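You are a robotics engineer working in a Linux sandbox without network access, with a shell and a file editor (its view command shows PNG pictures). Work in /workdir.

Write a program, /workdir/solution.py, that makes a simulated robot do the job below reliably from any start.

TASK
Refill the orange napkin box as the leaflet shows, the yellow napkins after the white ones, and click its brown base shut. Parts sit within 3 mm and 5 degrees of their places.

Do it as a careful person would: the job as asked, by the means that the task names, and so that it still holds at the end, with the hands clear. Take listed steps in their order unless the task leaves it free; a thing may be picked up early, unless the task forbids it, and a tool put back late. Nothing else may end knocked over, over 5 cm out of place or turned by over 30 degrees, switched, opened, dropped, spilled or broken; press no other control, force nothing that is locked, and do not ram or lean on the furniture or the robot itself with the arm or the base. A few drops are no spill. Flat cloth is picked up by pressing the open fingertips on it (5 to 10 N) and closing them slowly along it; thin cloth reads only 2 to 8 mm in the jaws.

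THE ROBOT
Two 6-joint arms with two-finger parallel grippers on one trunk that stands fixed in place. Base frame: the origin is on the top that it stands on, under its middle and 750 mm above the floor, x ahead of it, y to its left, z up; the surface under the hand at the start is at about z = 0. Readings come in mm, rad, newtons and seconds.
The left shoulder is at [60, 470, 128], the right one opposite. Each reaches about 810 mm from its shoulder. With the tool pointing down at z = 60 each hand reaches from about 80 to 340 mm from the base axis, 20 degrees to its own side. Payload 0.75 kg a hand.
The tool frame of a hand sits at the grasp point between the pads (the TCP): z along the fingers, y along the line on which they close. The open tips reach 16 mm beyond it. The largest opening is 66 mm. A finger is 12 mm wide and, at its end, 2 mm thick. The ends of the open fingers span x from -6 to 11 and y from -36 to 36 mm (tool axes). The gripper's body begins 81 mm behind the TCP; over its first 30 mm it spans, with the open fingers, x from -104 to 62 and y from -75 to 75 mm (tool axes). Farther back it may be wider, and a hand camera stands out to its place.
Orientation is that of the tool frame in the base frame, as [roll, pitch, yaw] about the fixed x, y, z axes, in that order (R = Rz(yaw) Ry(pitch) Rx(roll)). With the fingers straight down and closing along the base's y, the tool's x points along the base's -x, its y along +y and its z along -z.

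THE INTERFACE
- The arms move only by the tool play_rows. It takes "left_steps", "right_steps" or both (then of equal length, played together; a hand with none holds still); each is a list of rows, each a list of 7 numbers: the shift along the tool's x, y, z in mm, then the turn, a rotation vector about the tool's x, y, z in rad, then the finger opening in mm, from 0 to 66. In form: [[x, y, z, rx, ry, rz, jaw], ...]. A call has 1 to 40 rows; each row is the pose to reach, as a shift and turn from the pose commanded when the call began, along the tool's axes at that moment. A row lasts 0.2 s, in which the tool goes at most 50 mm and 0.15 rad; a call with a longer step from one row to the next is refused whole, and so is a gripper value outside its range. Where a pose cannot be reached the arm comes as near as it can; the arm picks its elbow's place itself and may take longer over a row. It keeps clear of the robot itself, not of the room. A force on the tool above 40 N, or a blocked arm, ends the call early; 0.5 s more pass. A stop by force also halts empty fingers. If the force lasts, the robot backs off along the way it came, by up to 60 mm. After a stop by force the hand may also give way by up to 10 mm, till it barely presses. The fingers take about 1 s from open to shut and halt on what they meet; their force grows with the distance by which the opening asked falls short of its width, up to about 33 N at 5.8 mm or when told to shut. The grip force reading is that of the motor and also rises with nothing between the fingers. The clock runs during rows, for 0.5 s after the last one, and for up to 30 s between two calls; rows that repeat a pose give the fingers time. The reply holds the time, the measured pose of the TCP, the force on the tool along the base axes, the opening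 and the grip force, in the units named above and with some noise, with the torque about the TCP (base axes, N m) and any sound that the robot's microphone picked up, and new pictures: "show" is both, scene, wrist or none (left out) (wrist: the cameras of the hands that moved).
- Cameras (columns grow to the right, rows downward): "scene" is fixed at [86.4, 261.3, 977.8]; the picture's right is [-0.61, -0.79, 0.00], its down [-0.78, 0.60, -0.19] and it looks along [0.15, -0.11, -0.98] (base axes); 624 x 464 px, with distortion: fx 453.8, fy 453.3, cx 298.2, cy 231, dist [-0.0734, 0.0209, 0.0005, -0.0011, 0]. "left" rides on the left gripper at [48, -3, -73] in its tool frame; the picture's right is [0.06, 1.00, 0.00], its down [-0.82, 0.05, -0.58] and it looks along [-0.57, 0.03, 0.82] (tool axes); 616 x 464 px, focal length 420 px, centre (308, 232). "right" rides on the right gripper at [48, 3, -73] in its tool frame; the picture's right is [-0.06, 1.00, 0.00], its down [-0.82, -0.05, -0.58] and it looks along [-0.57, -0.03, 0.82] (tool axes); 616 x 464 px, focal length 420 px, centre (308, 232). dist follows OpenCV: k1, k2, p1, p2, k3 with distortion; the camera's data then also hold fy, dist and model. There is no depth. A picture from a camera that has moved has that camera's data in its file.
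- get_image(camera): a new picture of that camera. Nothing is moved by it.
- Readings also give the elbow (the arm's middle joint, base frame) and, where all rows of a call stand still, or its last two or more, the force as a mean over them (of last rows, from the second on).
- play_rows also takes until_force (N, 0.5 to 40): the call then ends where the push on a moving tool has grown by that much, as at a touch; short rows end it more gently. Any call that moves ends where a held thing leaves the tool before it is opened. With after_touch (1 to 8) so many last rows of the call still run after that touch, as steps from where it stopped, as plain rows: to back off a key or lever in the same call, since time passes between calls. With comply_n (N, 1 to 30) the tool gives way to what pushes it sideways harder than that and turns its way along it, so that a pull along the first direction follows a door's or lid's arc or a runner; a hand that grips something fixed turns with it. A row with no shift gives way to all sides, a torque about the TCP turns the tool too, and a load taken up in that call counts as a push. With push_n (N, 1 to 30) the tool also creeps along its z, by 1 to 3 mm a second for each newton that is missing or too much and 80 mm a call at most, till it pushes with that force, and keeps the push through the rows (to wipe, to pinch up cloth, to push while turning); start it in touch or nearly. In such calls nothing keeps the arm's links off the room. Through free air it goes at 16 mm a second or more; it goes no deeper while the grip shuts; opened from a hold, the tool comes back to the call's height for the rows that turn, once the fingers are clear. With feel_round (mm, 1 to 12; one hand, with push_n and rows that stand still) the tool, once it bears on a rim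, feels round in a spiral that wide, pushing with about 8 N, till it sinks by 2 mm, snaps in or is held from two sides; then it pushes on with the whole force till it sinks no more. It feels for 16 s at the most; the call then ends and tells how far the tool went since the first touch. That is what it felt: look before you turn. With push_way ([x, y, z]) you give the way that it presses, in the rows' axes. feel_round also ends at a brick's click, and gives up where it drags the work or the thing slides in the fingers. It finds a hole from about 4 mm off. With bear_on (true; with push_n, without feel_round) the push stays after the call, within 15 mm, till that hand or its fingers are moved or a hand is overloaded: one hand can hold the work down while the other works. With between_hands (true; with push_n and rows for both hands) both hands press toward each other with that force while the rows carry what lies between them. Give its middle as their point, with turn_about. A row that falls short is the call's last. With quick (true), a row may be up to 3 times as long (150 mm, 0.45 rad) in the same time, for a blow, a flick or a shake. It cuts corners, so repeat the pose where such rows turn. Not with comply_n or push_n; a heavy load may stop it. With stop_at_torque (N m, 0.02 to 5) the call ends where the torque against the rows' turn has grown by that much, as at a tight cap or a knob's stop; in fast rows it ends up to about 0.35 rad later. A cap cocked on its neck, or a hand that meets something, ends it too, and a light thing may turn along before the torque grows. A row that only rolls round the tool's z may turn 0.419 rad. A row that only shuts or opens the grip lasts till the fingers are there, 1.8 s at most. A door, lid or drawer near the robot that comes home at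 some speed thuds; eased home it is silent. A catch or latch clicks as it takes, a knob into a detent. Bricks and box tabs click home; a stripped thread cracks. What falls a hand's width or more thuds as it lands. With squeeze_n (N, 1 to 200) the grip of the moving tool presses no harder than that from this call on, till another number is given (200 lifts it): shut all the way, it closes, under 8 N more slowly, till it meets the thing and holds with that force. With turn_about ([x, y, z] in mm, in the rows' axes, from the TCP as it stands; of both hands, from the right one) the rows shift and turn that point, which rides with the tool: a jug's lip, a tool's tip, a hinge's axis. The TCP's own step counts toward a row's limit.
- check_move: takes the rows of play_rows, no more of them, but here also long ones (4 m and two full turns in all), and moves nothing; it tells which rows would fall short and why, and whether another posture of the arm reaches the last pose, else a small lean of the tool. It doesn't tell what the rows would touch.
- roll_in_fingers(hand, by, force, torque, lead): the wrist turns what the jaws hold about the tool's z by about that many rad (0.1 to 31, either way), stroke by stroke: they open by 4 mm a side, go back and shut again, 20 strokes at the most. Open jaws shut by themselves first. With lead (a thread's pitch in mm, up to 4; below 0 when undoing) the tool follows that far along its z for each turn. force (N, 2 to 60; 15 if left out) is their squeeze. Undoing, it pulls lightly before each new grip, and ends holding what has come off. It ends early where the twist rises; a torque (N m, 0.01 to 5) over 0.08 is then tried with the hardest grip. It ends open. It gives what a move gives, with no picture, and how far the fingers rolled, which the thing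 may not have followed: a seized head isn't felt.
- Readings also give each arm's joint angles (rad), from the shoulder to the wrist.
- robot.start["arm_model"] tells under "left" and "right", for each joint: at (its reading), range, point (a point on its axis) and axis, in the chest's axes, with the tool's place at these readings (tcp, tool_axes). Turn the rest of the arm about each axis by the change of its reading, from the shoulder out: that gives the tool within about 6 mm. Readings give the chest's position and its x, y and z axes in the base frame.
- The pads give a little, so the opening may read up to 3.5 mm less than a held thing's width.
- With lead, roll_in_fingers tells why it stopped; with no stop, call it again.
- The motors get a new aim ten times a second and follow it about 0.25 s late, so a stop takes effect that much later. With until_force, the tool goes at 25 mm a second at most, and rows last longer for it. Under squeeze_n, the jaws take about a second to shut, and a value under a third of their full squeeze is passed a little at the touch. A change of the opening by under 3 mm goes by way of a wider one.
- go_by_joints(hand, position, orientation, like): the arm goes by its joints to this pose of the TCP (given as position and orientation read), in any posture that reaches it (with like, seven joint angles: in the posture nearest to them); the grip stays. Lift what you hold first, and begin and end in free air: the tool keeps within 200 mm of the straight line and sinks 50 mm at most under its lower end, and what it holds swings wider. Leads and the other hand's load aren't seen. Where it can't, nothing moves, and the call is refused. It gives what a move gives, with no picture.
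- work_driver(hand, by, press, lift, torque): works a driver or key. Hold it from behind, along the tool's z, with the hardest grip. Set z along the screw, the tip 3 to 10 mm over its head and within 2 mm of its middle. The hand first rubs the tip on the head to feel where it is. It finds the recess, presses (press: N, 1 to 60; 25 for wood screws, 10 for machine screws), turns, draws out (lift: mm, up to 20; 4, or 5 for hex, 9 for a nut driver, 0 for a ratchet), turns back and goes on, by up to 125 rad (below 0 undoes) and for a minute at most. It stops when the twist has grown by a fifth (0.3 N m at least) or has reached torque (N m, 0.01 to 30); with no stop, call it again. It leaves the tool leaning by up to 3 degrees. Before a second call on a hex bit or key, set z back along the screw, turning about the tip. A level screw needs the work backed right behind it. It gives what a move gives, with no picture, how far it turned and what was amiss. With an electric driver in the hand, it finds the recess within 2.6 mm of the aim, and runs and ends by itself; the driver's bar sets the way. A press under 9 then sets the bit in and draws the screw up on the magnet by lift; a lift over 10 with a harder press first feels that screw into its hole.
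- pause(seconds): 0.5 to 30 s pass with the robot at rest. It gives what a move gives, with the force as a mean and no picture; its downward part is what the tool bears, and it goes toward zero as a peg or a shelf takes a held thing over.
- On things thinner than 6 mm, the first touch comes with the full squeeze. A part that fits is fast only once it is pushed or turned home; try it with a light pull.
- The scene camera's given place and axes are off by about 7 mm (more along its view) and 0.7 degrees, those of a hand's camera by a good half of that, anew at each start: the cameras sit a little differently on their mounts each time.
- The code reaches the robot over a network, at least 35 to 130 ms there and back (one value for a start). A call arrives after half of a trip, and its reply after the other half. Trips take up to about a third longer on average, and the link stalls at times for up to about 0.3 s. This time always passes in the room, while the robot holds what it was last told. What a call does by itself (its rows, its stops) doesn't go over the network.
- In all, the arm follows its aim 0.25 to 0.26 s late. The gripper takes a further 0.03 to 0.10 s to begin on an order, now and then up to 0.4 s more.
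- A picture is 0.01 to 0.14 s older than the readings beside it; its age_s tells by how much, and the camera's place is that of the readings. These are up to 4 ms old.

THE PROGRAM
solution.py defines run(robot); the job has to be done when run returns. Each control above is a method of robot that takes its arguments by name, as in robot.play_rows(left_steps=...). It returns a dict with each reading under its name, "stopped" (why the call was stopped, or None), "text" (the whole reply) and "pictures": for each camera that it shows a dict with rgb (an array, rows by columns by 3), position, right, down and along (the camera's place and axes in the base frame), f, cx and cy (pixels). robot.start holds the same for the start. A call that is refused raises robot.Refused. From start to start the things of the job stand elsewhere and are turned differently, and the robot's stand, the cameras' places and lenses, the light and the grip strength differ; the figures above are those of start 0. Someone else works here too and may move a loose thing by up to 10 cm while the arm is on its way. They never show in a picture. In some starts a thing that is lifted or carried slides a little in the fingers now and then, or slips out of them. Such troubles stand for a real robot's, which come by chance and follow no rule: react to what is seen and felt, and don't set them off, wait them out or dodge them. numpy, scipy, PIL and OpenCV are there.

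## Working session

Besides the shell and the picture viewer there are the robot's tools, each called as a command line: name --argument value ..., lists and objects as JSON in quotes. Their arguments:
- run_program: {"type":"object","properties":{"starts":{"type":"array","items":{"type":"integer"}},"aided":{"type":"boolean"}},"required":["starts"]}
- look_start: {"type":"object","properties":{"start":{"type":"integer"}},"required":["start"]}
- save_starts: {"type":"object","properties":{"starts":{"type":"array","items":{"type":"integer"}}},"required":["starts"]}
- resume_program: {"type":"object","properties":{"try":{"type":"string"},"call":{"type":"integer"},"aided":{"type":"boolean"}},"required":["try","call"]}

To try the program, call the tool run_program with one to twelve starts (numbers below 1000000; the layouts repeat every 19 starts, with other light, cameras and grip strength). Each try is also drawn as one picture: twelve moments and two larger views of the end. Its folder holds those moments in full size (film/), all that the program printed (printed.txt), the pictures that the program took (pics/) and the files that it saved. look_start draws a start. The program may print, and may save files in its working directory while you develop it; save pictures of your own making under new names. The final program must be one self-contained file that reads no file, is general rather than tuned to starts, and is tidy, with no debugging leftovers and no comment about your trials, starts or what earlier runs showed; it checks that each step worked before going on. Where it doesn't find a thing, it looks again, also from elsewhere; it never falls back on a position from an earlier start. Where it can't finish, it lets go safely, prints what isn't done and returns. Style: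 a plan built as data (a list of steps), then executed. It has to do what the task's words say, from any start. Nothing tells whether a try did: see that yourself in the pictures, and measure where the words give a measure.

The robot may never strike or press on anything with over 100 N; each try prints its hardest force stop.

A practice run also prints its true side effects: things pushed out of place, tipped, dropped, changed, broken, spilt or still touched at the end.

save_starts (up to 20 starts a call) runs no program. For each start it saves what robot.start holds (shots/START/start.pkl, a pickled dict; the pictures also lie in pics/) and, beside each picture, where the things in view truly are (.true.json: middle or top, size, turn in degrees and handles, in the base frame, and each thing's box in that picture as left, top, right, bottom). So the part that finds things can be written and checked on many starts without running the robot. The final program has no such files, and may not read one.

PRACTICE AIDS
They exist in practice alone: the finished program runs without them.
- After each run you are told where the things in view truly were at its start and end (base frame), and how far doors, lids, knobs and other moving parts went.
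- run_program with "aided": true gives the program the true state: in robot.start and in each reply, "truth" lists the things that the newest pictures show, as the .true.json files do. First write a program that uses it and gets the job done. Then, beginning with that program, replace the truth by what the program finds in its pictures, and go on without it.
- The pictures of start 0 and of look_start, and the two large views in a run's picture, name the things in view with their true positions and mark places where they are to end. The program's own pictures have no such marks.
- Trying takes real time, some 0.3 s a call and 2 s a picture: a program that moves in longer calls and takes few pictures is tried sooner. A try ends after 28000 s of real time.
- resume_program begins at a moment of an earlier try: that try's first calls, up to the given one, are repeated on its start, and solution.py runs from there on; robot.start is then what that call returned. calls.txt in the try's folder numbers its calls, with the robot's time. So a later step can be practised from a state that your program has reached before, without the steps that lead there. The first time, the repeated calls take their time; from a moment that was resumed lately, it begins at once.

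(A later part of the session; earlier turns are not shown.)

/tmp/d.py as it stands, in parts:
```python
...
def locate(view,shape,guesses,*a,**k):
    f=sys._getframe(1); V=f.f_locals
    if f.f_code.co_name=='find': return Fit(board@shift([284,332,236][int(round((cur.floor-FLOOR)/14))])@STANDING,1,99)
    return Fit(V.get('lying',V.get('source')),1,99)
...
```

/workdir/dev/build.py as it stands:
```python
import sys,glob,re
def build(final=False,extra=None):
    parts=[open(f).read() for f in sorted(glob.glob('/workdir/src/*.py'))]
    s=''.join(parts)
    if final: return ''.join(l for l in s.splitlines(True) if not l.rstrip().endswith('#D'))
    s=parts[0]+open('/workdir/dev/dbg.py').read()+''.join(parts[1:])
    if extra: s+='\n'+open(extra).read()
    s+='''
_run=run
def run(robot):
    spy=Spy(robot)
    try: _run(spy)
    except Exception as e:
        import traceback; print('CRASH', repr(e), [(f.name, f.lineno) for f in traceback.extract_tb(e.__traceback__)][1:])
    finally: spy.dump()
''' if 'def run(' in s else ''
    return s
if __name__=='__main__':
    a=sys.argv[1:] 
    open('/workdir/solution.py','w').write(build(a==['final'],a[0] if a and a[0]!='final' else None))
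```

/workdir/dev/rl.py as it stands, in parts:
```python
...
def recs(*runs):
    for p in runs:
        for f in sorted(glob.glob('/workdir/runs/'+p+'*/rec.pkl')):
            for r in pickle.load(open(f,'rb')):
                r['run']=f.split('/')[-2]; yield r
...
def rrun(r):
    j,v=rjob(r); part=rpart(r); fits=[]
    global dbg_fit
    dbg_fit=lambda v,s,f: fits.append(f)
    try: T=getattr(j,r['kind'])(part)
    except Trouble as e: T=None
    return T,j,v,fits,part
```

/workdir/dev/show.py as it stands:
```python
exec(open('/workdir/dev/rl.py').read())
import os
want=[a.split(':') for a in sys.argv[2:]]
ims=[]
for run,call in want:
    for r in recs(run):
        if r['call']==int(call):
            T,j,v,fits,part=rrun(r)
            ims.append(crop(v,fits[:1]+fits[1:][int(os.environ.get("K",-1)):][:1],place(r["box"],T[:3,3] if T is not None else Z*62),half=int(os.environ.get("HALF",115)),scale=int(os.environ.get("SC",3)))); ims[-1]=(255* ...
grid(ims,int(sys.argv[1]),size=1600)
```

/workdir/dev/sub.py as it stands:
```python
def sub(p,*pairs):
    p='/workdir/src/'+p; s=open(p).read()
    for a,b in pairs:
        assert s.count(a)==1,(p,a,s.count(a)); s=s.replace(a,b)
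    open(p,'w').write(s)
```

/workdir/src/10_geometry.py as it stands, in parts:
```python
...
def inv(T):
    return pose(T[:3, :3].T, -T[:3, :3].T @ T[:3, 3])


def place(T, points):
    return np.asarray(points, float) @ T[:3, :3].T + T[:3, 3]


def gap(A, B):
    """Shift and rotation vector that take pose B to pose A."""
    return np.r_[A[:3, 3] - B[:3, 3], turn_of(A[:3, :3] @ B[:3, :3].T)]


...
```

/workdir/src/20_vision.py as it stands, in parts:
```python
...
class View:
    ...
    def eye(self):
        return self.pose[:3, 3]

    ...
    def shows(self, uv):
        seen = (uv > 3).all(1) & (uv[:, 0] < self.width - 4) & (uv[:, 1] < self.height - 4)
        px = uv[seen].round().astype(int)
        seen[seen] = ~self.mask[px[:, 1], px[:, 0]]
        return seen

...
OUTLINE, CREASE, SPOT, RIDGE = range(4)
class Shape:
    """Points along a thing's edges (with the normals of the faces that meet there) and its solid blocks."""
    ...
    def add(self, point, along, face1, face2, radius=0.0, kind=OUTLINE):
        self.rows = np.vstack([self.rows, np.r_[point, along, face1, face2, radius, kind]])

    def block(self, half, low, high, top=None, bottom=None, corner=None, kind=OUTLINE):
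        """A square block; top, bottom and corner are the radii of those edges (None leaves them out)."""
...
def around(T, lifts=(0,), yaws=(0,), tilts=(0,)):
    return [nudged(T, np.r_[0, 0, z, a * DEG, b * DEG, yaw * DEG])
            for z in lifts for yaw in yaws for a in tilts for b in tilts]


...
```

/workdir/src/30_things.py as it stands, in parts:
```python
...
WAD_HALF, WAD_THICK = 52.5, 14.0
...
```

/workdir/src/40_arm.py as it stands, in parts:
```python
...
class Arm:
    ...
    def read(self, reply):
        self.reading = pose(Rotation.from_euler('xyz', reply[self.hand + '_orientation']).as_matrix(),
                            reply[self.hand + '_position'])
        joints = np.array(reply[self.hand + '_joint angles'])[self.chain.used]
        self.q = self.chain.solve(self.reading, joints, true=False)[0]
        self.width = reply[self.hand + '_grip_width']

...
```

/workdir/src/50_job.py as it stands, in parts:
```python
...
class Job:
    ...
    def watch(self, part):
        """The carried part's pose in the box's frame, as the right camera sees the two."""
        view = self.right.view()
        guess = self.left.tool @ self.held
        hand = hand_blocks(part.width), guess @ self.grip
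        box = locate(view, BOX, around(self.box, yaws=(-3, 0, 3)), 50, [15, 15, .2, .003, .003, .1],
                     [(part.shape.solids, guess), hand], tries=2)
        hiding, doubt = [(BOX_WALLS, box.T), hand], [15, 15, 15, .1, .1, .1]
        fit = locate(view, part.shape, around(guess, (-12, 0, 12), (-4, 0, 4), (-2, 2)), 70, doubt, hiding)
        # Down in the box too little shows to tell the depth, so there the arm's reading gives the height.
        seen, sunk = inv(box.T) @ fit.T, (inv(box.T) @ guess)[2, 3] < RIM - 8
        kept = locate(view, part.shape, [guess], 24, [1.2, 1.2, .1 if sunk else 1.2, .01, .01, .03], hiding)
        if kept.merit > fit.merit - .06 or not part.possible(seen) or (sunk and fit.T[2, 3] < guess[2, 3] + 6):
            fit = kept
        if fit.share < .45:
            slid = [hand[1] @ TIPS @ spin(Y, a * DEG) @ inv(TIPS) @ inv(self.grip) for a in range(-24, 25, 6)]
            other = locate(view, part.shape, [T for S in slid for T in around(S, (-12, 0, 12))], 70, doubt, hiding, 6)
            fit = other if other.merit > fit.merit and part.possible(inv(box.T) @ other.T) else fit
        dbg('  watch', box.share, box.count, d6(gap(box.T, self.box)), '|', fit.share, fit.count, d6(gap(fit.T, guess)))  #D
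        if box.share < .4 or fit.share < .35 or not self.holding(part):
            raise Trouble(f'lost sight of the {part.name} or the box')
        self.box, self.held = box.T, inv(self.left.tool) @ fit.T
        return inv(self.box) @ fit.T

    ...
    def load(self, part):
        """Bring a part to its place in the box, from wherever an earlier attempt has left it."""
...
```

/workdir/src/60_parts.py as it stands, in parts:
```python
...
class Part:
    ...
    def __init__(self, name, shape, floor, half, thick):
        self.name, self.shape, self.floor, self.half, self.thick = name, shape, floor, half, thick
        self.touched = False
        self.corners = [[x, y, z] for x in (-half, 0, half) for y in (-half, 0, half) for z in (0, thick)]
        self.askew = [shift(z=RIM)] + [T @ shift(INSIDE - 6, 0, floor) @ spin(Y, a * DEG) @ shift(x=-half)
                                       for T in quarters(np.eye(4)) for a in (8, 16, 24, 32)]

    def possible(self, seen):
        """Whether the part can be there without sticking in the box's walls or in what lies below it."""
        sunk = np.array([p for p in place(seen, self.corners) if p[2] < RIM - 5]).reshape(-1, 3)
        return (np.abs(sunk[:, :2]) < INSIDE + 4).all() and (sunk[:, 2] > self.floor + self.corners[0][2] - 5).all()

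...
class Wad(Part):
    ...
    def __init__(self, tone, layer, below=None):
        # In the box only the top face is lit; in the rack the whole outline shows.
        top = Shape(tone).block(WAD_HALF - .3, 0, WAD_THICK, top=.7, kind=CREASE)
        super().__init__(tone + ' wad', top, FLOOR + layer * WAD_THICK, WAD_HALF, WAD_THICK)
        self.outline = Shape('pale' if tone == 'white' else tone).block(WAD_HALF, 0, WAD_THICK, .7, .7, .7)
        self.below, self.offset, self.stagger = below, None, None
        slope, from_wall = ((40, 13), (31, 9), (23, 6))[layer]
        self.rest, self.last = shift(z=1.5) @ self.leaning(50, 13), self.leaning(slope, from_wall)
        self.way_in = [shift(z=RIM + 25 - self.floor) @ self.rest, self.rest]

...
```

View /workdir/runs/022_start52/film.png

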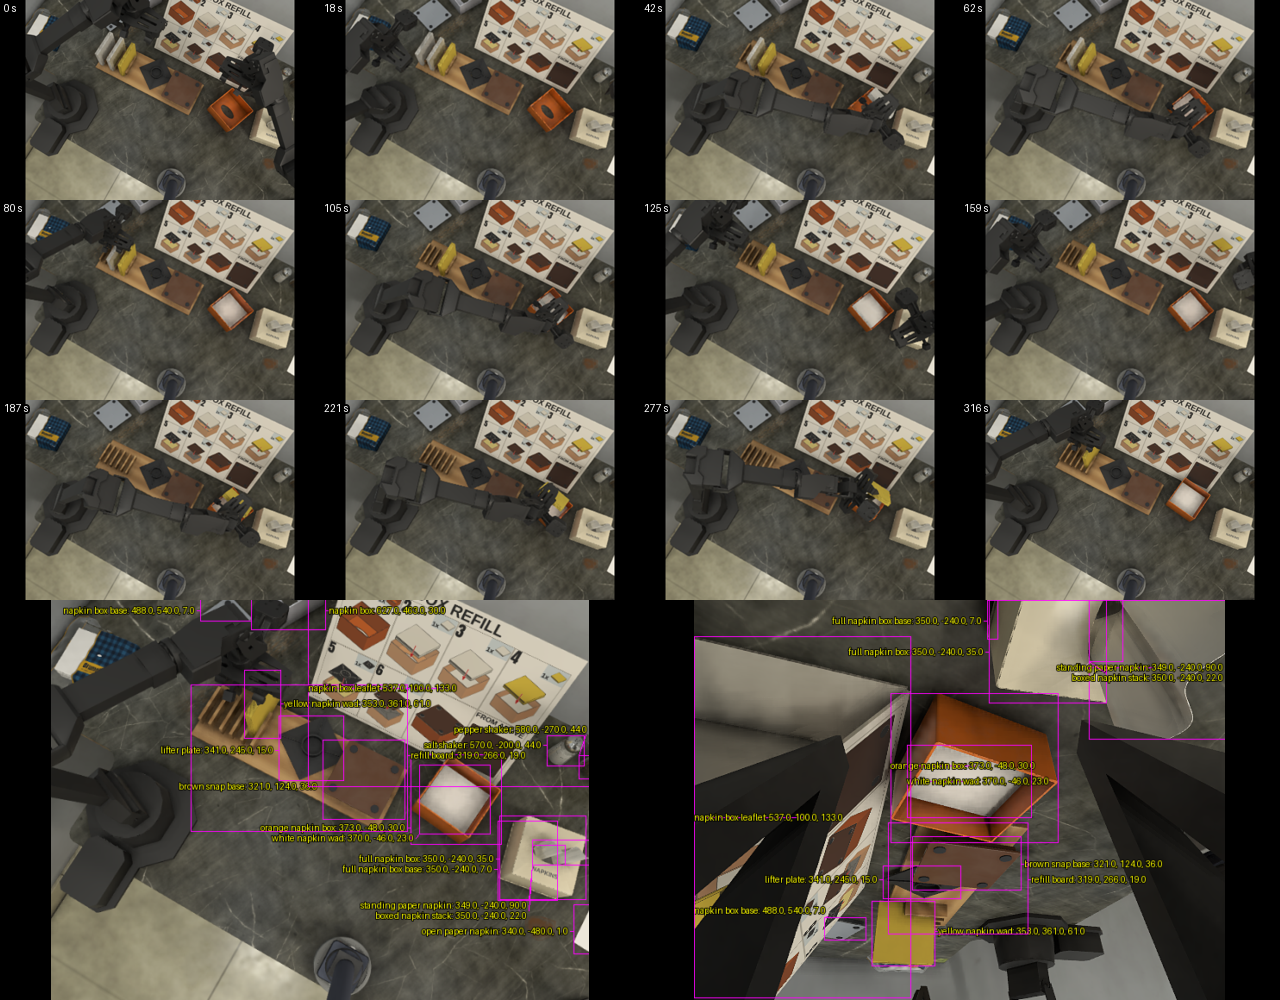

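```bash
cd /workdir && cat dev/state.py | head -30; python3 - <<'E'
import pickle,numpy as np
start,log=pickle.load(open('/workdir/runs/022_start52/log.pkl','rb'))
for i,(n,k,r) in enumerate(log):
    if 54<=i+1<=66 or 105<=i+1<=113 or 131<=i+1<=135:
        T=r.get('truth') or []
        b=[t for t in T if t['name']=='orange napkin box']
        s=''
        if b:
            b=b[0]; a=np.radians(b['yaw']-90); R=np.array([[np.cos(a),np.sin(a),0],[-np.sin(a),np.cos(a),0],[0,0,1]])
            s='box %s y%s t%s'%(b['centre'],b['yaw'],b['tilt'])
            for t in T:
                if 'wad' in t['name'] and np.linalg.norm(np.subtract(t['centre'],b['centre']))<150 and t['centre'][2]>25:
                    s+=' | %s %s yaw %s tilt %s'%(t['name'][0],(R@np.subtract(t['centre'],b['centre'])+[0,0,30]).round(1),t['yaw'],t['tilt'])
        print(i+1,n,list(k)[:1],r.get('left_contact_force'),s)
E
sed -n '/^\[101\]/,/^\[112\] TROUBLE/p' runs/022_start52/dbg.txt | cut -c1-170; python3 dev/show.py 2 022_start52:110 022_start52:112 022_start52:66 022_start52:61
```

```text
# state.py RUN CALL extra.py : replay a run offline up to that call, embed the job's state and build with extra.py
import sys,glob,pickle,zlib,base64,os,types
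sys.path.insert(0,'/workdir/dev')
from build import build
run,N,extra=sys.argv[1],int(sys.argv[2]),sys.argv[3]
d=glob.glob('/workdir/runs/'+run+'*')[0]; f=f'{d}/state_{N}.pkl'
if not os.path.exists(f):
    start,log=pickle.load(open(d+'/log.pkl','rb'))
    class Stop(BaseException): pass
    class Replay:
        class Refused(Exception): pass
        def __init__(s): s.start=start; s.i=0
        def __getattr__(s,name):
            def g(**k):
                if s.i>=N: raise Stop
                if log[s.i][0]!=name: raise s.Refused('replayed')
                s.i+=1; return log[s.i-1][2]
            return g
    g={'__name__':'sol'}; exec(compile(open(d+'/solution.py').read(),'sol','exec'),g); g['_DBG']['on']=False
    try: g['_run'](Replay())
    except Stop:
        tb=sys.exc_info()[2]; job=None
        while tb:
            job=job or tb.tb_frame.f_locals.get('job'); tb=tb.tb_next
    memo={}
    def flat(o):
        if type(o).__name__ in g and hasattr(o,'__dict__'):
            if id(o) not in memo:
                memo[id(o)]={'__cls':type(o).__name__}
                memo[id(o)].update({k:flat(v) for k,v in o.__dict__.items() if k not in('robot','reply')})
54 get_image ['camera'] None box [341.0, -73.0, 30.0] y67.0 t0 | w [ 10.   -5.5 133. ] yaw -22.0 tilt 130
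55 play_rows ['left_steps'] [0.8, -1.9, -0.1] box [341.0, -73.0, 30.0] y67.0 t0 | w [ 13.9   0.5 111. ] yaw -23.0 tilt 130
56 get_image ['camera'] None box [341.0, -73.0, 30.0] y67.0 t0 | w [ 13.9   0.5 111. ] yaw -23.0 tilt 130
57 play_rows ['left_steps'] [0.4, 0.0, -0.7] box [341.0, -73.0, 30.0] y67.0 t0 | w [14.3 -0.4 63. ] yaw -23.0 tilt 129
58 get_image ['camera'] None box [341.0, -73.0, 30.0] y67.0 t0 | w [14.3 -0.4 63. ] yaw -23.0 tilt 129
59 play_rows ['left_steps'] [2.2, -7.2, 0.5] box [341.0, -73.0, 30.0] y67.0 t0 | w [14.3 -0.4 69. ] yaw -23.0 tilt 129
60 play_rows ['left_steps'] [-0.3, 0.2, 0.5] box [341.0, -73.0, 30.0] y67.0 t0 | w [13.9  0.5 64. ] yaw -23.0 tilt 130
61 get_image ['camera'] None box [341.0, -73.0, 30.0] y67.0 t0 | w [13.9  0.5 64. ] yaw -23.0 tilt 130
62 play_rows ['left_steps'] [-0.1, 0.7, -2.0] box [341.0, -73.0, 30.0] y67.0 t0 | w [ 8.  -0.9 58. ] yaw -22.0 tilt 136
63 play_rows ['left_steps'] [-0.9, 3.5, -1.5] box [341.0, -73.0, 30.0] y67.0 t0 | w [ 3. -2. 49.] yaw -22.0 tilt 149
64 play_rows ['left_steps'] [2.1, -7.7, 0.0] box [341.0, -73.0, 30.0] y67.0 t0 | w [-5.4 -0.1 44. ] yaw -23.0 tilt 155
65 play_rows ['left_steps'] [-0.2, 1.7, -1.6] box [341.0, -73.0, 30.0] y67.0 t0 | w [-5.4 -0.1 44. ] yaw -23.0 tilt 155
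66 get_image ['camera'] None box [341.0, -73.0, 30.0] y67.0 t0 | w [-5.4 -0.1 44. ] yaw -23.0 tilt 155
105 play_rows ['left_steps'] [2.3, -6.8, 1.5] box [341.0, -73.0, 30.0] y67.0 t0 | y [ 13.   -7.5 133. ] yaw -25.0 tilt 130
106 get_image ['camera'] None box [341.0, -73.0, 30.0] y67.0 t0 | y [ 13.   -7.5 133. ] yaw -25.0 tilt 130
107 play_rows ['left_steps'] [-0.1, -4.4, 2.1] box [342.0, -72.0, 30.0] y66.0 t0 | y [ 11.4   4.  106. ] yaw -22.0 tilt 131
108 get_image ['camera'] None box [342.0, -72.0, 30.0] y66.0 t0 | y [ 11.4   4.  106. ] yaw -22.0 tilt 131
109 play_rows ['left_steps'] [-0.7, 4.7, -1.7] box [342.0, -72.0, 30.0] y66.0 t0 | y [ 12.9   7.9 108. ] yaw -24.0 tilt 130
110 get_image ['camera'] None box [342.0, -72.0, 30.0] y66.0 t0 | y [ 12.9   7.9 108. ] yaw -24.0 tilt 130
111 play_rows ['left_steps'] [-1.8, 1.1, 5.9] box [349.0, -66.0, 39.0] y68.0 t9 | w [-2.8 -1.1 23. ] yaw -22.0 tilt 171 | y [10.6  3.2 85. ] yaw -9.0 tilt 135
112 get_image ['camera'] None box [349.0, -66.0, 39.0] y68.0 t9 | w [-2.8 -1.1 23. ] yaw -22.0 tilt 171 | y [10.6  3.2 85. ] yaw -9.0 tilt 135
113 go_by_joints ['hand'] [-1.3, 1.1, 4.4] box [349.0, -66.0, 39.0] y68.0 t9 | w [-2.8 -1.1 23. ] yaw -22.0 tilt 171 | y [10.6  3.2 85. ] yaw -9.0 tilt 135
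131 get_image ['camera'] None box [351.0, -66.0, 30.0] y71.0 t0 | y [ 12.8  18.2 107. ] yaw -20.0 tilt 131
132 play_rows ['left_steps'] [-1.4, 2.9, 0.6] box [350.0, -66.0, 30.0] y71.0 t0 | y [ 10.6  15.3 108. ] yaw -21.0 tilt 131
133 get_image ['camera'] None box [350.0, -66.0, 30.0] y71.0 t0 | y [ 10.6  15.3 108. ] yaw -21.0 tilt 131
134 play_rows ['left_steps'] [-2.1, -1.4, 5.8] box [359.0, -58.0, 39.0] y71.0 t9 | w [-2.2  0.3 23. ] yaw -19.0 tilt 171 | y [ 7.8  8.  83. ] yaw -5.0 tilt 138
135 get_image ['camera'] None box [359.0, -58.0, 39.0] y71.0 t9 | w [-2.2  0.3 23. ] yaw -19.0 tilt 171 | y [ 7.8  8.  83. ] yaw -5.0 tilt 138
[101] width 12.8
[102]   moved left [ 0.3  0.3 -0.7] [ 0.  -0.1 -0.1]
[102]   route 0.49 1
[104]   swing left [ 74.  34.  51. -35.  72. -32.] [-0.9 -3.  -0.   2.2  1.6  2.1] 181.3
[105]   settled left [-0.3 -0.4  0.4] [-0.2 -0.   0. ]
[106]   watch 0.82 104.34 [-0.3 -0.   0. ] [ 0.   0.  -0.1] | 0.92 87.0 [ -3.9 -11.9   2.9] [ 2.  -1.2 -4.8]
[107]   settled left [-0.6 -1.4 -1.9] [ 0.5 -0.6 -0.7]
[108]   watch 0.77 83.89 [1.1 0.7 0. ] [ 0.   0.  -0.6] | 0.9 85.0 [ 0.1 -0.4  0.5] [ 1.2 -0.8  0.5]
[108] steer miss [-0.4 -2.7 -1.4] [ 2.1 -0.6  0.3]
[109]   settled left [1.5 0.8 0.8] [0.  0.  0.1]
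[110]   watch 0.78 88.36 [-0.1 -0.1  0. ] [ 0.   0.  -0.1] | 0.9 84.91 [-0.4 -0.4  0.2] [ 0.3 -0.2 -0.1]
[110] steer miss [0.8 1.1 0.9] [ 0.3 -0.1  0.1]
[111]   moved left [ 0.1 -2.9 16.3] [-0.8 -1.2 -1.1]
[112]   watch 0.34 37.24 [ 6.9 11.9 -0. ] [-0.   0.   1.6] | 0.94 76.19 [ 5.1 14.3  0. ] [ 7.  -6.9  6.8]
[112] TROUBLE lost sight of the yellow wad or the boxTraceback (most recent call last):
  File "/workdir/dev/show.py", line 10, in <module>
    grid(ims,int(sys.argv[1]),size=1600)
    ~~~~^^^^^^^^^^^^^^^^^^^^^^^^^^^^^^^^
  File "<string>", line 18, in grid
ValueError: max() iterable argument is empty
```

```bash
cd /workdir && cat dev/show.py; ls runs/022_start52 | head -80 | tr '\n' ' '; cat dev/fs.py; cat dev/ev.py; cat dev/rec.py
```

```text
exec(open('/workdir/dev/rl.py').read())
import os
want=[a.split(':') for a in sys.argv[2:]]
ims=[]
for run,call in want:
    for r in recs(run):
        if r['call']==int(call):
            T,j,v,fits,part=rrun(r)
            ims.append(crop(v,fits[:1]+fits[1:][int(os.environ.get("K",-1)):][:1],place(r["box"],T[:3,3] if T is not None else Z*62),half=int(os.environ.get("HALF",115)),scale=int(os.environ.get("SC",3)))); ims[-1]=(255*(ims[-1]/255)**.7).astype(np.uint8)
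grid(ims,int(sys.argv[1]),size=1600)
calls.txt dbg.txt film film.png fit_001_c000.jpg fit_002_c000.jpg fit_003_c000.jpg fit_004_c000.jpg fit_005_c005.jpg fit_006_c008.jpg fit_007_c011.jpg fit_008_c014.jpg fit_009_c017.jpg fit_010_c026.jpg fit_011_c028.jpg fit_012_c030.jpg fit_013_c035.jpg fit_014_c040.jpg fit_015_c043.jpg fit_016_c046.jpg fit_017_c054.jpg fit_018_c056.jpg fit_019_c058.jpg fit_020_c061.jpg fit_021_c066.jpg fit_022_c075.jpg fit_023_c078.jpg fit_024_c079.jpg fit_025_c080.jpg fit_026_c088.jpg fit_027_c092.jpg fit_028_c095.jpg fit_029_c098.jpg fit_030_c106.jpg fit_031_c108.jpg fit_032_c110.jpg fit_033_c112.jpg fit_034_c121.jpg fit_035_c124.jpg fit_036_c127.jpg fit_037_c129.jpg fit_038_c131.jpg fit_039_c133.jpg fit_040_c135.jpg fit_041_c144.jpg fit_042_c147.jpg fit_043_c150.jpg fit_044_c152.jpg fit_045_c154.jpg fit_046_c156.jpg fit_047_c158.jpg fit_048_c160.jpg fit_049_c169.jpg fit_050_c172.jpg fit_051_c175.jpg log.pkl pics printed.txt solution.py import sys,glob
from PIL import Image,ImageDraw
# fs.py run cols scale n1 n2 ... : sheet of fit pictures (rotated), n = fit number; 'pNNN_cam' = raw picture
run,cols,scale=sys.argv[1],int(sys.argv[2]),float(sys.argv[3]); d=glob.glob('/workdir/runs/'+run+'*')[0]
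fs=[]
crop=None
for n in sys.argv[4:]:
    if n.startswith('crop='): crop=[float(x) for x in n[5:].split(',')]; continue
    fs+=sorted(glob.glob(d+'/pics/'+n[1:]+'*.png')) if n[0]=='p' else sorted(glob.glob(d+'/fit_*_c%03d.jpg'%int(n[1:]))) if n[0]=='c' else glob.glob(d+'/fit_%03d_*.jpg'%int(n))
ims=[]
for f in fs:
    a=Image.open(f).convert('RGB')
    if a.size[0] in(616,1232): a=a.rotate(180)
    if crop and 'scene' not in f: a=a.crop([int(c*s) for c,s in zip(crop,a.size*2)]); w,h=616*(crop[2]-crop[0]),464*(crop[3]-crop[1])
    else: w,h=616,464
    a=a.resize((int(w*scale),int(h*scale)),Image.LANCZOS); ImageDraw.Draw(a).text((3,3),f.split('/')[-1],fill=(0,255,0)); ims.append(a)
w,h=ims[0].size
im=Image.new('RGB',(w*min(cols,len(ims)),h*((len(ims)+cols-1)//cols)))
for i,a in enumerate(ims): im.paste(a.resize((w,h)),(w*(i%cols),h*(i//cols)))
im.save('/workdir/v/a.png')
exec(open('/workdir/dev/rl.py').read())
kind,name,runs=sys.argv[1],sys.argv[2],sys.argv[3].split(',')
verbose='-v' in sys.argv
E=[]; prev=None
for r in recs(*runs):
    if r['kind']==kind and name in r['part']:
        if kind=='watch' and prev and prev[0]==(r['run'],r['part'],r['floor']) and r['call']-prev[1]<12: r['held']=prev[2]
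        T,j,v,fits,part=rrun(r); prev=(r['run'],r['part'],r['floor']),r['call'],j.held
        e=None if T is None else rerr(r,T,part)
        if e is not None: E.append(e)
        if verbose or e is None or np.abs(e[:2]).max()>2: print(r['run'],r['call'],'err',e,'share',[round(float(f.share),2) for f in fits],[int(f.count) for f in fits], None if T is None else T[:3,3])
E=np.array(E); np.set_printoptions(precision=2); print(len(E),'mean',E.mean(0),'sd',E.std(0),'max',np.abs(E).max(0))
# rec.py RUNDIR... : replay runs, record each watch/measure/sight with its picture and truth -> rec.pkl in the run's folder
import sys,glob,pickle,os,copy
for d in [d for p in sys.argv[1:] for d in sorted(glob.glob('/workdir/runs/'+p+'*'))]:
    if os.path.exists(d+'/rec.pkl'): continue
    start,log=pickle.load(open(d+'/log.pkl','rb'))
    class Stop(BaseException): pass
    class Replay:
        class Refused(Exception): pass
        def __init__(s): s.start=start; s.i=0
        def __getattr__(s,name):
            def g(**k):
                if s.i>=len(log): raise Stop
                if log[s.i][0]!=name: raise s.Refused('replayed')
                s.i+=1; return log[s.i-1][2]
            return g
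    g={'__name__':'sol'}; exec(compile(open(d+'/solution.py').read(),'sol','exec'),g); g['_DBG']['on']=False
    R=Replay(); out=[]
    def wrap(name):
        f=getattr(g['Job'],name)
        def w(job,part):
            r=log[R.i][2]
            rec=dict(kind=name,call=R.i+1,part=part.name,floor=part.floor,pic=r['pictures']['right'],truth=r.get('truth'),cam=job.right.tool@job.right.mount,grey=job.right.grey,mask=job.right.mask,box=job.box,grip=job.grip,held=job.held,tool=job.left.tool,width=job.left.width,got=None)
            out.append(rec); rec['got']=f(job,part); rec['box2']=job.box; return rec['got']
        setattr(g['Job'],name,w)
    wrap('watch'); wrap('measure')
    v0=g['Arm'].view
    def view(arm):
        v=v0(arm); f=sys._getframe(1)
        if f.f_code.co_name=='peek': f=f.f_back
        n,L=f.f_code.co_name,f.f_locals
        if n in('watch','measure'): out[-1]['cam']=v.pose.copy()
        if n in('find','pick','sight'):
            job=L['self'] if n=='sight' else L['job']; r=log[R.i-1][2]
            out.append(dict(kind=n,call=R.i,part=L['shape'].tone if n=='sight' else L['self'].name,floor=getattr(L['self'],'floor',0),pic=r['pictures'][arm.hand],truth=r.get('truth'),cam=v.pose.copy(),grey=arm.grey,mask=arm.mask,board=job.room.board,source=L.get('source',L.get('T')),box=job.box))
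        return v
    g['Arm'].view=view
    try: g['_run'](R)
    except Stop: pass
    pickle.dump(out,open(d+'/rec.pkl','wb')); print(d,len(out))
```

```bash
cd /workdir && python3 dev/rec.py 022 && cat dev/rl.py && python3 dev/show.py 3 022_start52:56 022_start52:106 022_start52:110 022_start52:133 022_start52:66 022_start52:35
```

```text
The box is refilled and its base is shut.
/workdir/runs/022_start207 52
The box is refilled and its base is shut.
/workdir/runs/022_start38 49
set the brown base on the box: replayed
set the brown base on the box: the left arm finds no way: replayed
set the brown base on the box: the right arm finds no way: replayed
set the brown base on the box: the right arm finds no way: replayed
could not clear the hands: the right arm finds no way: replayed
Not done: set the brown base on the box; click the base shut; move the hands clear
/workdir/runs/022_start43 40
set the brown base on the box: replayed
set the brown base on the box: the left arm finds no way: replayed
set the brown base on the box: the right arm finds no way: replayed
set the brown base on the box: the right arm finds no way: replayed
could not clear the hands: the right arm finds no way: replayed
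Not done: set the brown base on the box; click the base shut; move the hands clear
/workdir/runs/022_start44 47
lay the second white wad in the box: the white wad is not in the box
lay the yellow wad in the box: lost sight of the yellow wad or the box
lay the yellow wad in the box: lost sight of the yellow wad or the box
lay the yellow wad in the box: lost sight of the yellow wad or the box
lay the yellow wad in the box: the left arm cannot reach [355. -14. 133.]
Not done: lay the yellow wad in the box; lay the lifter plate on the wads; set the brown base on the box; click the base shut; move the hands clear
/workdir/runs/022_start52 47
The box is refilled and its base is shut.
/workdir/runs/022_start54 47
exec(open('/workdir/dev/lib.py').read())
def recs(*runs):
    for p in runs:
        for f in sorted(glob.glob('/workdir/runs/'+p+'*/rec.pkl')):
            for r in pickle.load(open(f,'rb')):
                r['run']=f.split('/')[-2]; yield r
def rview(r):
    v=View(r['pic'],r['grey']); v.pose=r['cam']; v.mask=r['mask']; return v
def rtruth(r):
    T=r['truth'] or []
    b=[t for t in T if t['name']=='orange napkin box']
    if not b: return []
    b=b[0]; out=[]
    yaw=b['yaw']*DEG; yaw+=np.round((yaw_of(r['box'])-yaw)/(np.pi/2))*np.pi/2
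    B=level(*b['centre'][:2],b['centre'][2]-30,yaw)
    for t in T:
        if 'centre' in t and any(n in t['name'] for n in ('wad','lifter','brown')):
            d=place(inv(B),t['centre'])
            if np.hypot(*d[:2])<120: out.append((t['name'],d,(t['yaw']-b['yaw']+45)%90-45,t.get('tilt')))
    return out
def crop(v,fits,at,half=130,scale=3):
    im=dbg_draw(v,fits,scale); c=(v.project(at[None])[0]*scale).astype(int); h=half*scale
    im=np.pad(im,((h,h),(h,h),(0,0))); return im[c[1]:c[1]+2*h,c[0]:c[0]+2*h][::-1,::-1].copy()
import types
def rpart(r):
    n=r['part']
    if 'wad' in n: return Wad(n.split()[0],int(round((r['floor']-FLOOR)/WAD_THICK)))
    return Lifter() if 'lifter' in n else Base()
def rjob(r):
    j=object.__new__(Job); v=rview(r)
    j.right=types.SimpleNamespace(view=lambda:v); j.left=types.SimpleNamespace(tool=r['tool'],jaw=0,width=r['width'])
    j.box,j.grip,j.held=r['box'],r['grip'],r['held']; j.watched=r.get('watched',0)
    return j,v
MID={'white':7,'yello':7,'lifte':7.15,'brown':-0.7}
def rerr(r,T,part):
    c=place(T,Z*MID[r['part'][:5]]); tr=[t for t in rtruth(r) if t[0][:5]==r['part'][:5]]
    tr=[t for t in tr if np.linalg.norm(t[1]-c)<13.5]
    if not tr: return None
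    t=min(tr,key=lambda t:np.linalg.norm(t[1]-c))
    tilt=t[3] if t[3]<90 else 180-t[3]
    return np.r_[c-t[1],tilt_of(T)/DEG-tilt]
def rrun(r):
    j,v=rjob(r); part=rpart(r); fits=[]
    global dbg_fit
    dbg_fit=lambda v,s,f: fits.append(f)
    try: T=getattr(j,r['kind'])(part)
    except Trouble as e: T=None
    return T,j,v,fits,part
```

View /workdir/v/a.png

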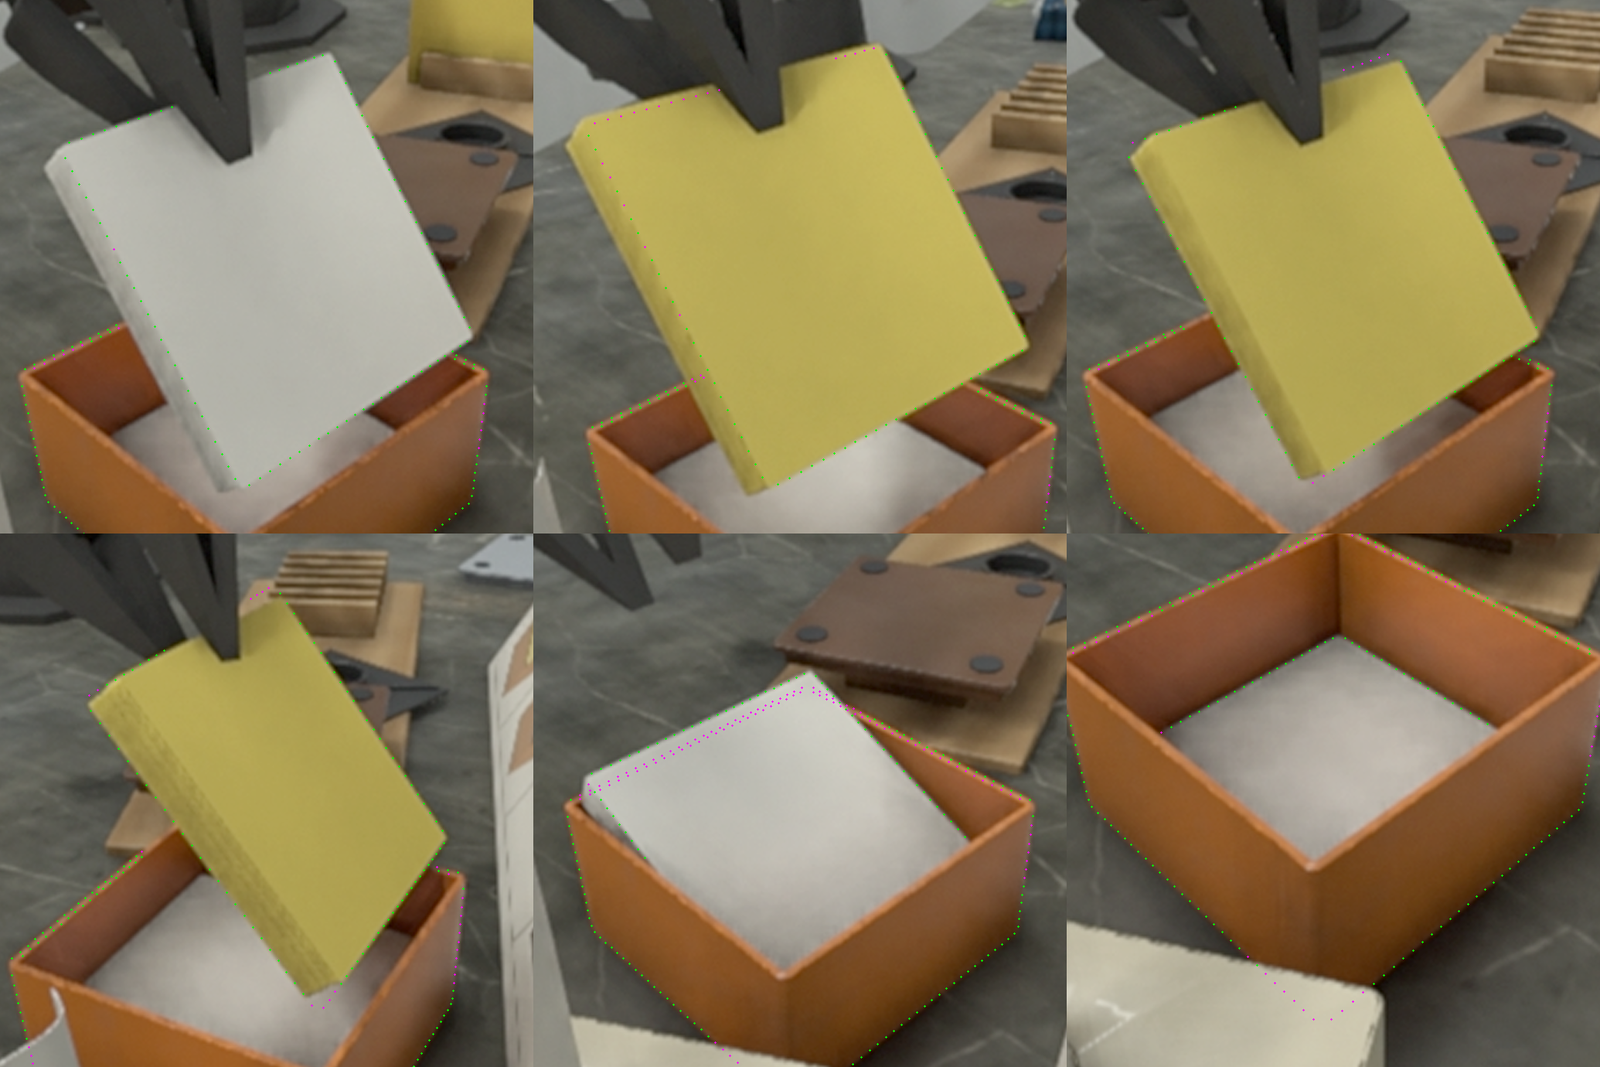

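```bash
cd /workdir && cat > /tmp/t.py <<'E'
exec(open('/workdir/dev/rl.py').read())
for r in recs('022_start52'):
    if r['call']==66:
        T,j,v,fits,part=rrun(r)
        for f in fits: print(f.share,f.count,gap(inv(fits[0].T)@f.T,np.eye(4)).round(2))
        print(gap(fits[0].T,r['box']).round(2), part.possible(inv(fits[0].T)@fits[-1].T)); print(place(inv(fits[0].T)@fits[-1].T,part.corners).round())
E
python3 /tmp/t.py; python3 dev/ev.py watch wad 018,020,022 | tail -30
```

```text
0.43661484 86.44974 [0. 0. 0. 0. 0. 0.]
0.074512675 3.204045 [ 1.7 -0.2 16.5  0.  -0.   0. ]
0.98333335 59.0 [-13.6   3.3  34.6   0.    0.4  -0. ]
[-0.  -0.2  0.3  0.   0.  -0. ] False
[[-65. -47.  53.]
 [-59. -48.  66.]
 [-62.   5.  54.]
 [-57.   4.  67.]
 [-60.  57.  56.]
 [-54.  57.  69.]
 [-16. -49.  33.]
 [-11. -50.  46.]
 [-14.   3.  35.]
 [ -8.   3.  48.]
 [-11.  56.  36.]
 [ -6.  55.  49.]
 [ 32. -51.  13.]
 [ 38. -51.  26.]
 [ 35.   2.  15.]
 [ 40.   1.  28.]
 [ 38.  54.  16.]
 [ 43.  53.  29.]]
022_start38 109 err [ 1.1 -3.3  1.4 -0.5] share [0.91, 0.89, 0.78] [105, 81, 73] [  7.6   8.4 135. ]
022_start38 111 err [ 0.4 -2.6  0.7 -0. ] share [0.97, 0.91, 0.91] [96, 86, 86] [  7.8   1.4 104.2]
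022_start38 113 err [ 0.8 -2.3  0.7 -0.2] share [0.98, 0.9, 0.9] [96, 86, 86] [  8.4  -0.6 105.2]
022_start38 115 err [ 0.4 -2.4 -0.  -0.2] share [0.96, 0.92, 0.97] [99, 58, 61] [ 8.8 -0.2 72.5]
022_start52 30 err [-3.3 -0.9  5.  -0.2] share [0.82, 1.0, 0.6] [94, 48, 30] [ 8.4 -0.1 47.5]
022_start52 106 err [ 2.1 -6.3  1.5 -0.4] share [0.82, 0.92, 0.76] [104, 87, 71] [  9.8 -13.2 130. ]
022_start52 108 err [ 2.3 -7.1  1.9  0.4] share [0.77, 0.9, 0.9] [83, 85, 85] [  8.3  -3.  103.3]
022_start52 110 err [ 2.  -7.2  2.1 -0.1] share [0.78, 0.9, 0.9] [88, 84, 84] [  9.5   0.7 105.6]
022_start52 112 err None share [0.34, 0.94, 0.09] [37, 76, 8] None
022_start52 127 err None share [0.7, 0.83, 0.24] [103, 77, 21] [ 13.1  -5.6 126.5]
022_start52 129 err None share [0.68, 0.86, 0.39] [84, 79, 36] [ 10.6   4.9 102.3]
022_start52 131 err None share [0.65, 0.89, 0.88] [84, 82, 81] [ 11.2   3.7 105.7]
022_start52 133 err None share [0.68, 0.87, 0.88] [87, 80, 81] [  8.2   0.7 107.5]
022_start52 135 err None share [0.36, 0.87, 0.08] [41, 75, 6] None
022_start52 150 err None share [0.81, 0.84, 0.12] [117, 75, 11] [  9.9  -0.5 130.7]
022_start52 152 err None share [0.8, 0.84, 0.46] [100, 77, 43] [ 12.3   9.4 102.3]
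022_start52 154 err None share [0.81, 0.85, 0.86] [105, 78, 78] [  8.2   1.2 107.7]
022_start52 156 err None share [0.83, 0.87, 0.86] [106, 81, 80] [  9.8   0.7 107.6]
022_start52 158 err None share [0.85, 0.86, 0.85] [107, 79, 78] [  9.2   1.  107. ]
022_start52 160 err None share [0.32, 0.81, 0.0, 0.81] [37, 55, 0, 71] None
022_start52 175 err None share [0.72, 0.8, 0.18] [103, 74, 16] [  9.6   0.9 126.2]
206 mean [ 0.18 -0.13  0.14 -0.02] sd [0.63 1.04 0.57 0.35] max [3.34 7.24 5.   1.18]
```

```bash
cd /workdir && python3 - <<'E'
exec(open('/workdir/dev/sub.py').read())
sub('50_job.py',
("fit = locate(view, part.shape, around(guess, (-12, 0, 12), (-4, 0, 4), (-2, 2)), 70, doubt, hiding)","fit = locate(view, part.whole, around(guess, (-12, 0, 12), (-4, 0, 4), (-2, 2)), 70, doubt, hiding)"),
("kept = locate(view, part.shape, [guess], 24,","kept = locate(view, part.whole, [guess], 24,"),
("other = locate(view, part.shape, [T for S","other = locate(view, part.whole, [T for S"))
sub('60_parts.py',
("        self.touched = False\n","        self.whole, self.touched = shape, False\n"),
("        self.below, self.offset","        self.whole = Shape(tone).block(WAD_HALF - .3, 0, WAD_THICK, top=.7, kind=CREASE).block(WAD_HALF - .3, 0, WAD_THICK, bottom=.7, corner=.7)\n        self.below, self.offset"))
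E
python3 dev/ev.py watch wad 018,020,022 | tail -30;  python3 dev/show.py 3 022_start52:56 022_start52:106 022_start52:110 022_start52:133 022_start38:111 022_start52:30
```

```text
018_start16 121 err [-2.3  0.3 -1.6  0.5] share [0.82, 0.89, 0.86] [80, 110, 106] [ 10.6  -6.4 137.9]
020_start21 121 err [-2.3  0.2 -0.9 -0.2] share [0.99, 0.94, 0.73] [98, 61, 65] [ 7.2 -3.3 70.6]
020_start21 124 err [-2.2  0.1 -0.7 -0.5] share [0.99, 0.95, 0.8] [100, 63, 74] [ 5.4 -0.9 70.8]
022_start52 30 err [-3.3 -0.9  5.  -0.2] share [0.82, 1.0, 0.65] [94, 59, 40] [ 8.4 -0.2 47.5]
022_start52 112 err None share [0.33, 0.89, 0.09] [37, 98, 10] None
022_start52 127 err [ 1.5 -3.1  1.5  0.1] share [0.7, 0.89, 0.18] [103, 111, 21] [  8.2  11.3 123.1]
022_start52 135 err None share [0.35, 0.87, 0.08] [43, 100, 8] None
022_start52 150 err [ 2.6 -6.9  3.7 -0.3] share [0.81, 0.88, 0.09] [117, 109, 11] [  3.6  18.4 127.2]
022_start52 160 err None share [0.37, 0.81, 0.08, 0.82] [45, 94, 7, 101] None
022_start52 175 err [ 1.8 -5.   2.2  0.2] share [0.72, 0.88, 0.13] [103, 109, 16] [  4.1  18.6 122.7]
216 mean [ 0.11 -0.12  0.09  0.02] sd [0.71 0.81 0.62 0.4 ] max [3.3  6.94 5.04 1.38]
```

View /workdir/v/a.png

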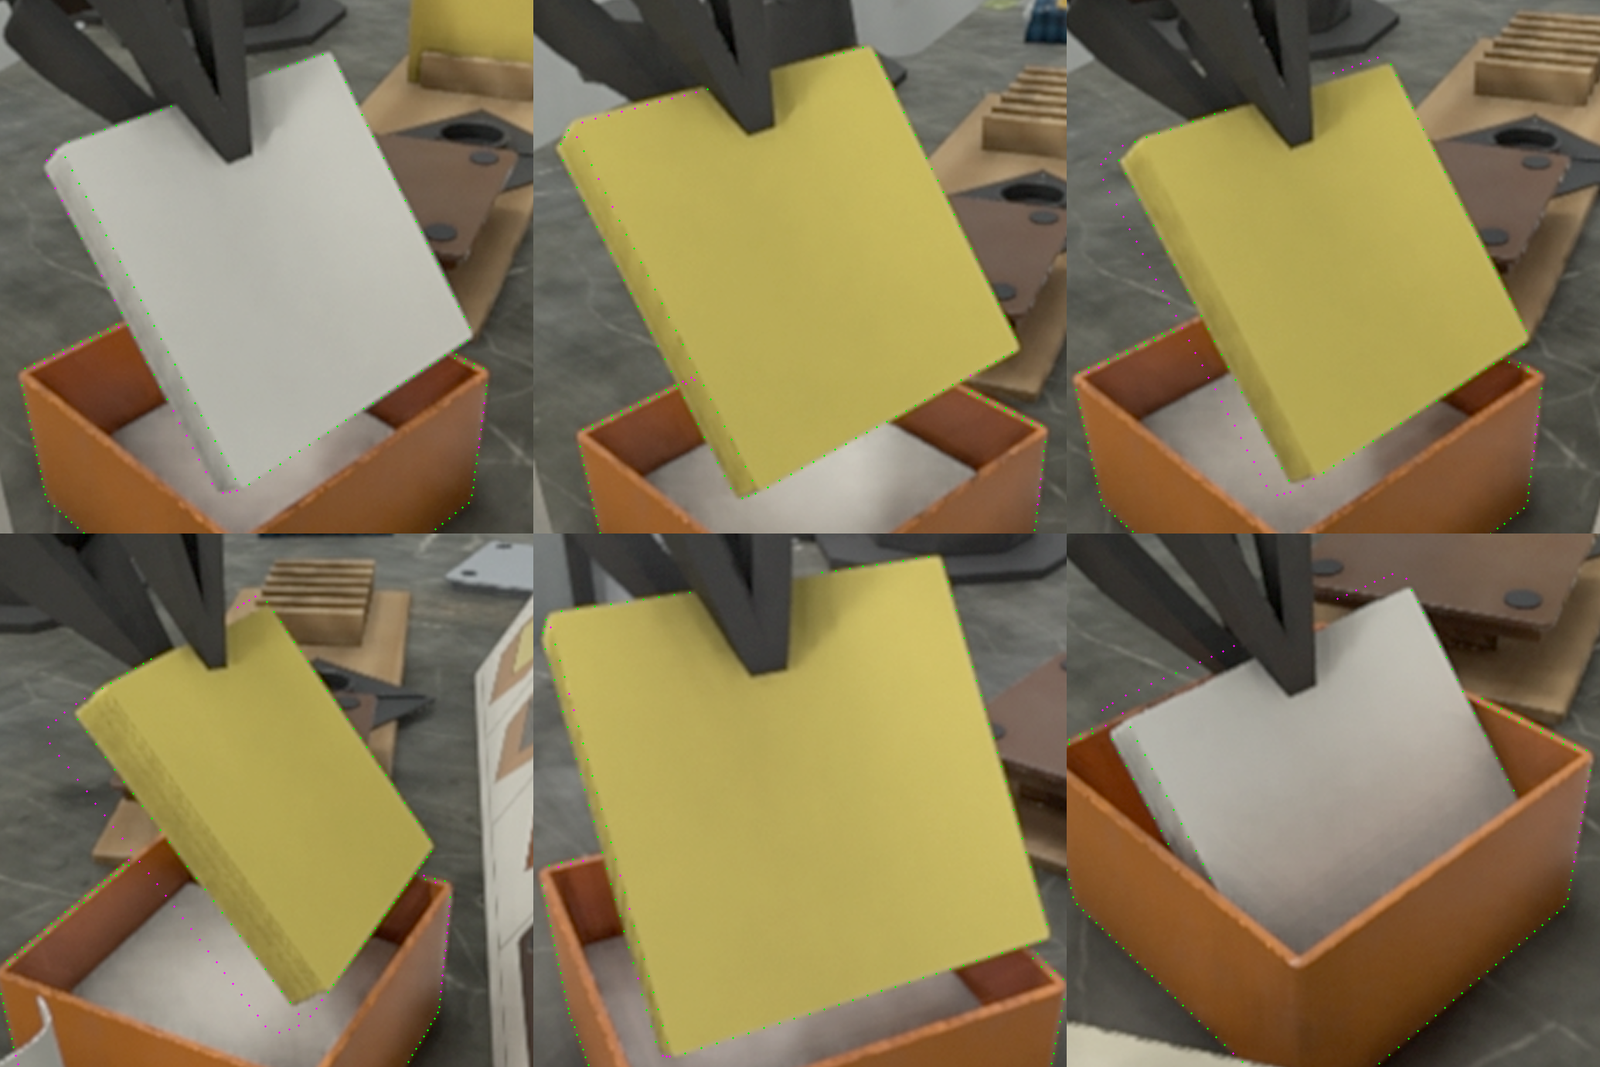

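```bash
cd /workdir && python3 - <<'E'
exec(open('/workdir/dev/sub.py').read())
s=open('src/50_job.py').read().replace('part.whole','part.shape'); open('src/50_job.py','w').write(s)
sub('60_parts.py',
("        self.whole, self.touched = shape, False\n","        self.touched = False\n"),
("        self.whole = Shape(tone).block(WAD_HALF - .3, 0, WAD_THICK, top=.7, kind=CREASE).block(WAD_HALF - .3, 0, WAD_THICK, bottom=.7, corner=.7)\n",""),
("""        # In the box only the top face is lit; in the rack the whole outline shows.
        top = Shape(tone).block(WAD_HALF - .3, 0, WAD_THICK, top=.7, kind=CREASE)
        super().__init__(tone + ' wad', top,""","""        # At the box the top face shows, and from aside a flank; in the rack the whole outline does.
        shape = Shape(tone).block(WAD_HALF - .3, 0, WAD_THICK, top=.7, kind=CREASE)
        for side, x in product((Y, -Y), np.linspace(-49, 49, 26)):
            shape.add(side * (WAD_HALF - 1) + [x, 0, .7], X, side, -Z, .7)
        super().__init__(tone + ' wad', shape,"""))
E
python3 dev/ev.py watch wad 018,020,022 | tail -12;  python3 dev/ev.py measure wad 018,020,022 | tail;  python3 /tmp/t.py | head -4
```

```text
020_start21 121 err [-2.2  0.2 -0.9 -0.2] share [0.99, 0.94, 0.74] [98, 61, 64] [ 7.3 -3.3 70.6]
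020_start21 124 err [-2.2  0.1 -0.6 -0.5] share [0.99, 0.95, 0.8] [100, 63, 71] [ 5.5 -0.8 70.8]
022_start52 30 err [-3.2 -1.   5.  -0.2] share [0.82, 1.0, 0.66] [94, 57, 39] [ 8.5 -0.2 47.5]
022_start52 112 err None share [0.33, 0.89, 0.08] [37, 95, 9] None
022_start52 127 err [ 1.6 -3.3  1.6  0.1] share [0.7, 0.98, 0.19] [103, 111, 21] [  8.3  11.2 123.2]
022_start52 135 err None share [0.35, 0.85, 0.09] [43, 91, 8] None
022_start52 150 err [ 2.6 -7.   3.7 -0.3] share [0.81, 0.96, 0.09] [117, 109, 11] [  3.6  18.3 127.2]
022_start52 160 err None share [0.37, 0.83, 0.08, 0.55] [45, 91, 7, 51] None
022_start52 175 err [ 1.8 -5.   2.2  0.2] share [0.72, 0.96, 0.14] [103, 108, 16] [  4.1  18.6 122.7]
216 mean [ 0.19 -0.12  0.12 -0.03] sd [0.68 0.82 0.61 0.37] max [3.25 6.96 5.04 1.2 ]
022_start52 66 err [ 2.2 -1.2  1.6 -0.3] share [0.44, 0.07, 0.98] [86, 3, 59] [-6.1 -1.4 39.3]
022_start52 88 err [ 2.1 -2.5  4.8  2.9] share [0.97, 0.64, 1.0] [192, 41, 53] [ 0.2 -2.2 20.8]
119 mean [-0.04  0.02  0.52  0.06] sd [0.55 0.49 0.42 0.35] max [2.17 2.54 4.81 2.92]
0.43661484 86.44974 [0. 0. 0. 0. 0. 0.]
0.074512675 3.204045 [ 1.7 -0.2 16.5  0.  -0.   0. ]
0.98333335 59.0 [-6.1 -1.4 39.3 -0.   0.4 -0. ]
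[-0.  -0.2  0.3  0.   0.  -0. ] True
```

```bash
cd /workdir && K=0 python3 dev/show.py 3 022_start52:88 022_start52:150 022_start52:175 && cp v/a.png v/b.png && python3 dev/show.py 3 022_start52:88 020_start21:121 020_start21:124 && python3 -c "
from PIL import Image
a,b=Image.open('/workdir/v/b.png'),Image.open('/workdir/v/a.png'); c=Image.new('RGB',(a.width,a.height*2)); c.paste(a,(0,0)); c.paste(b,(0,a.height)); c.save('/workdir/v/a.png')"; grep -A1 "^\[88\] MEAS" runs/022_start52/dbg.txt
```

```text
[88] MEASURE 0.98 0.96 71.0 [-2.1  0.1  0.1] [ 0.1 -0.1 90. ] box moved [-0.5 -0.8 -0. ] [-0.2 -0.   0.1]
[88]    truth white napkin wad rel [-1.  1.  9.] yaw -1.0 tilt 180 box [341.0, -73.0, 30.0] 67.0
```

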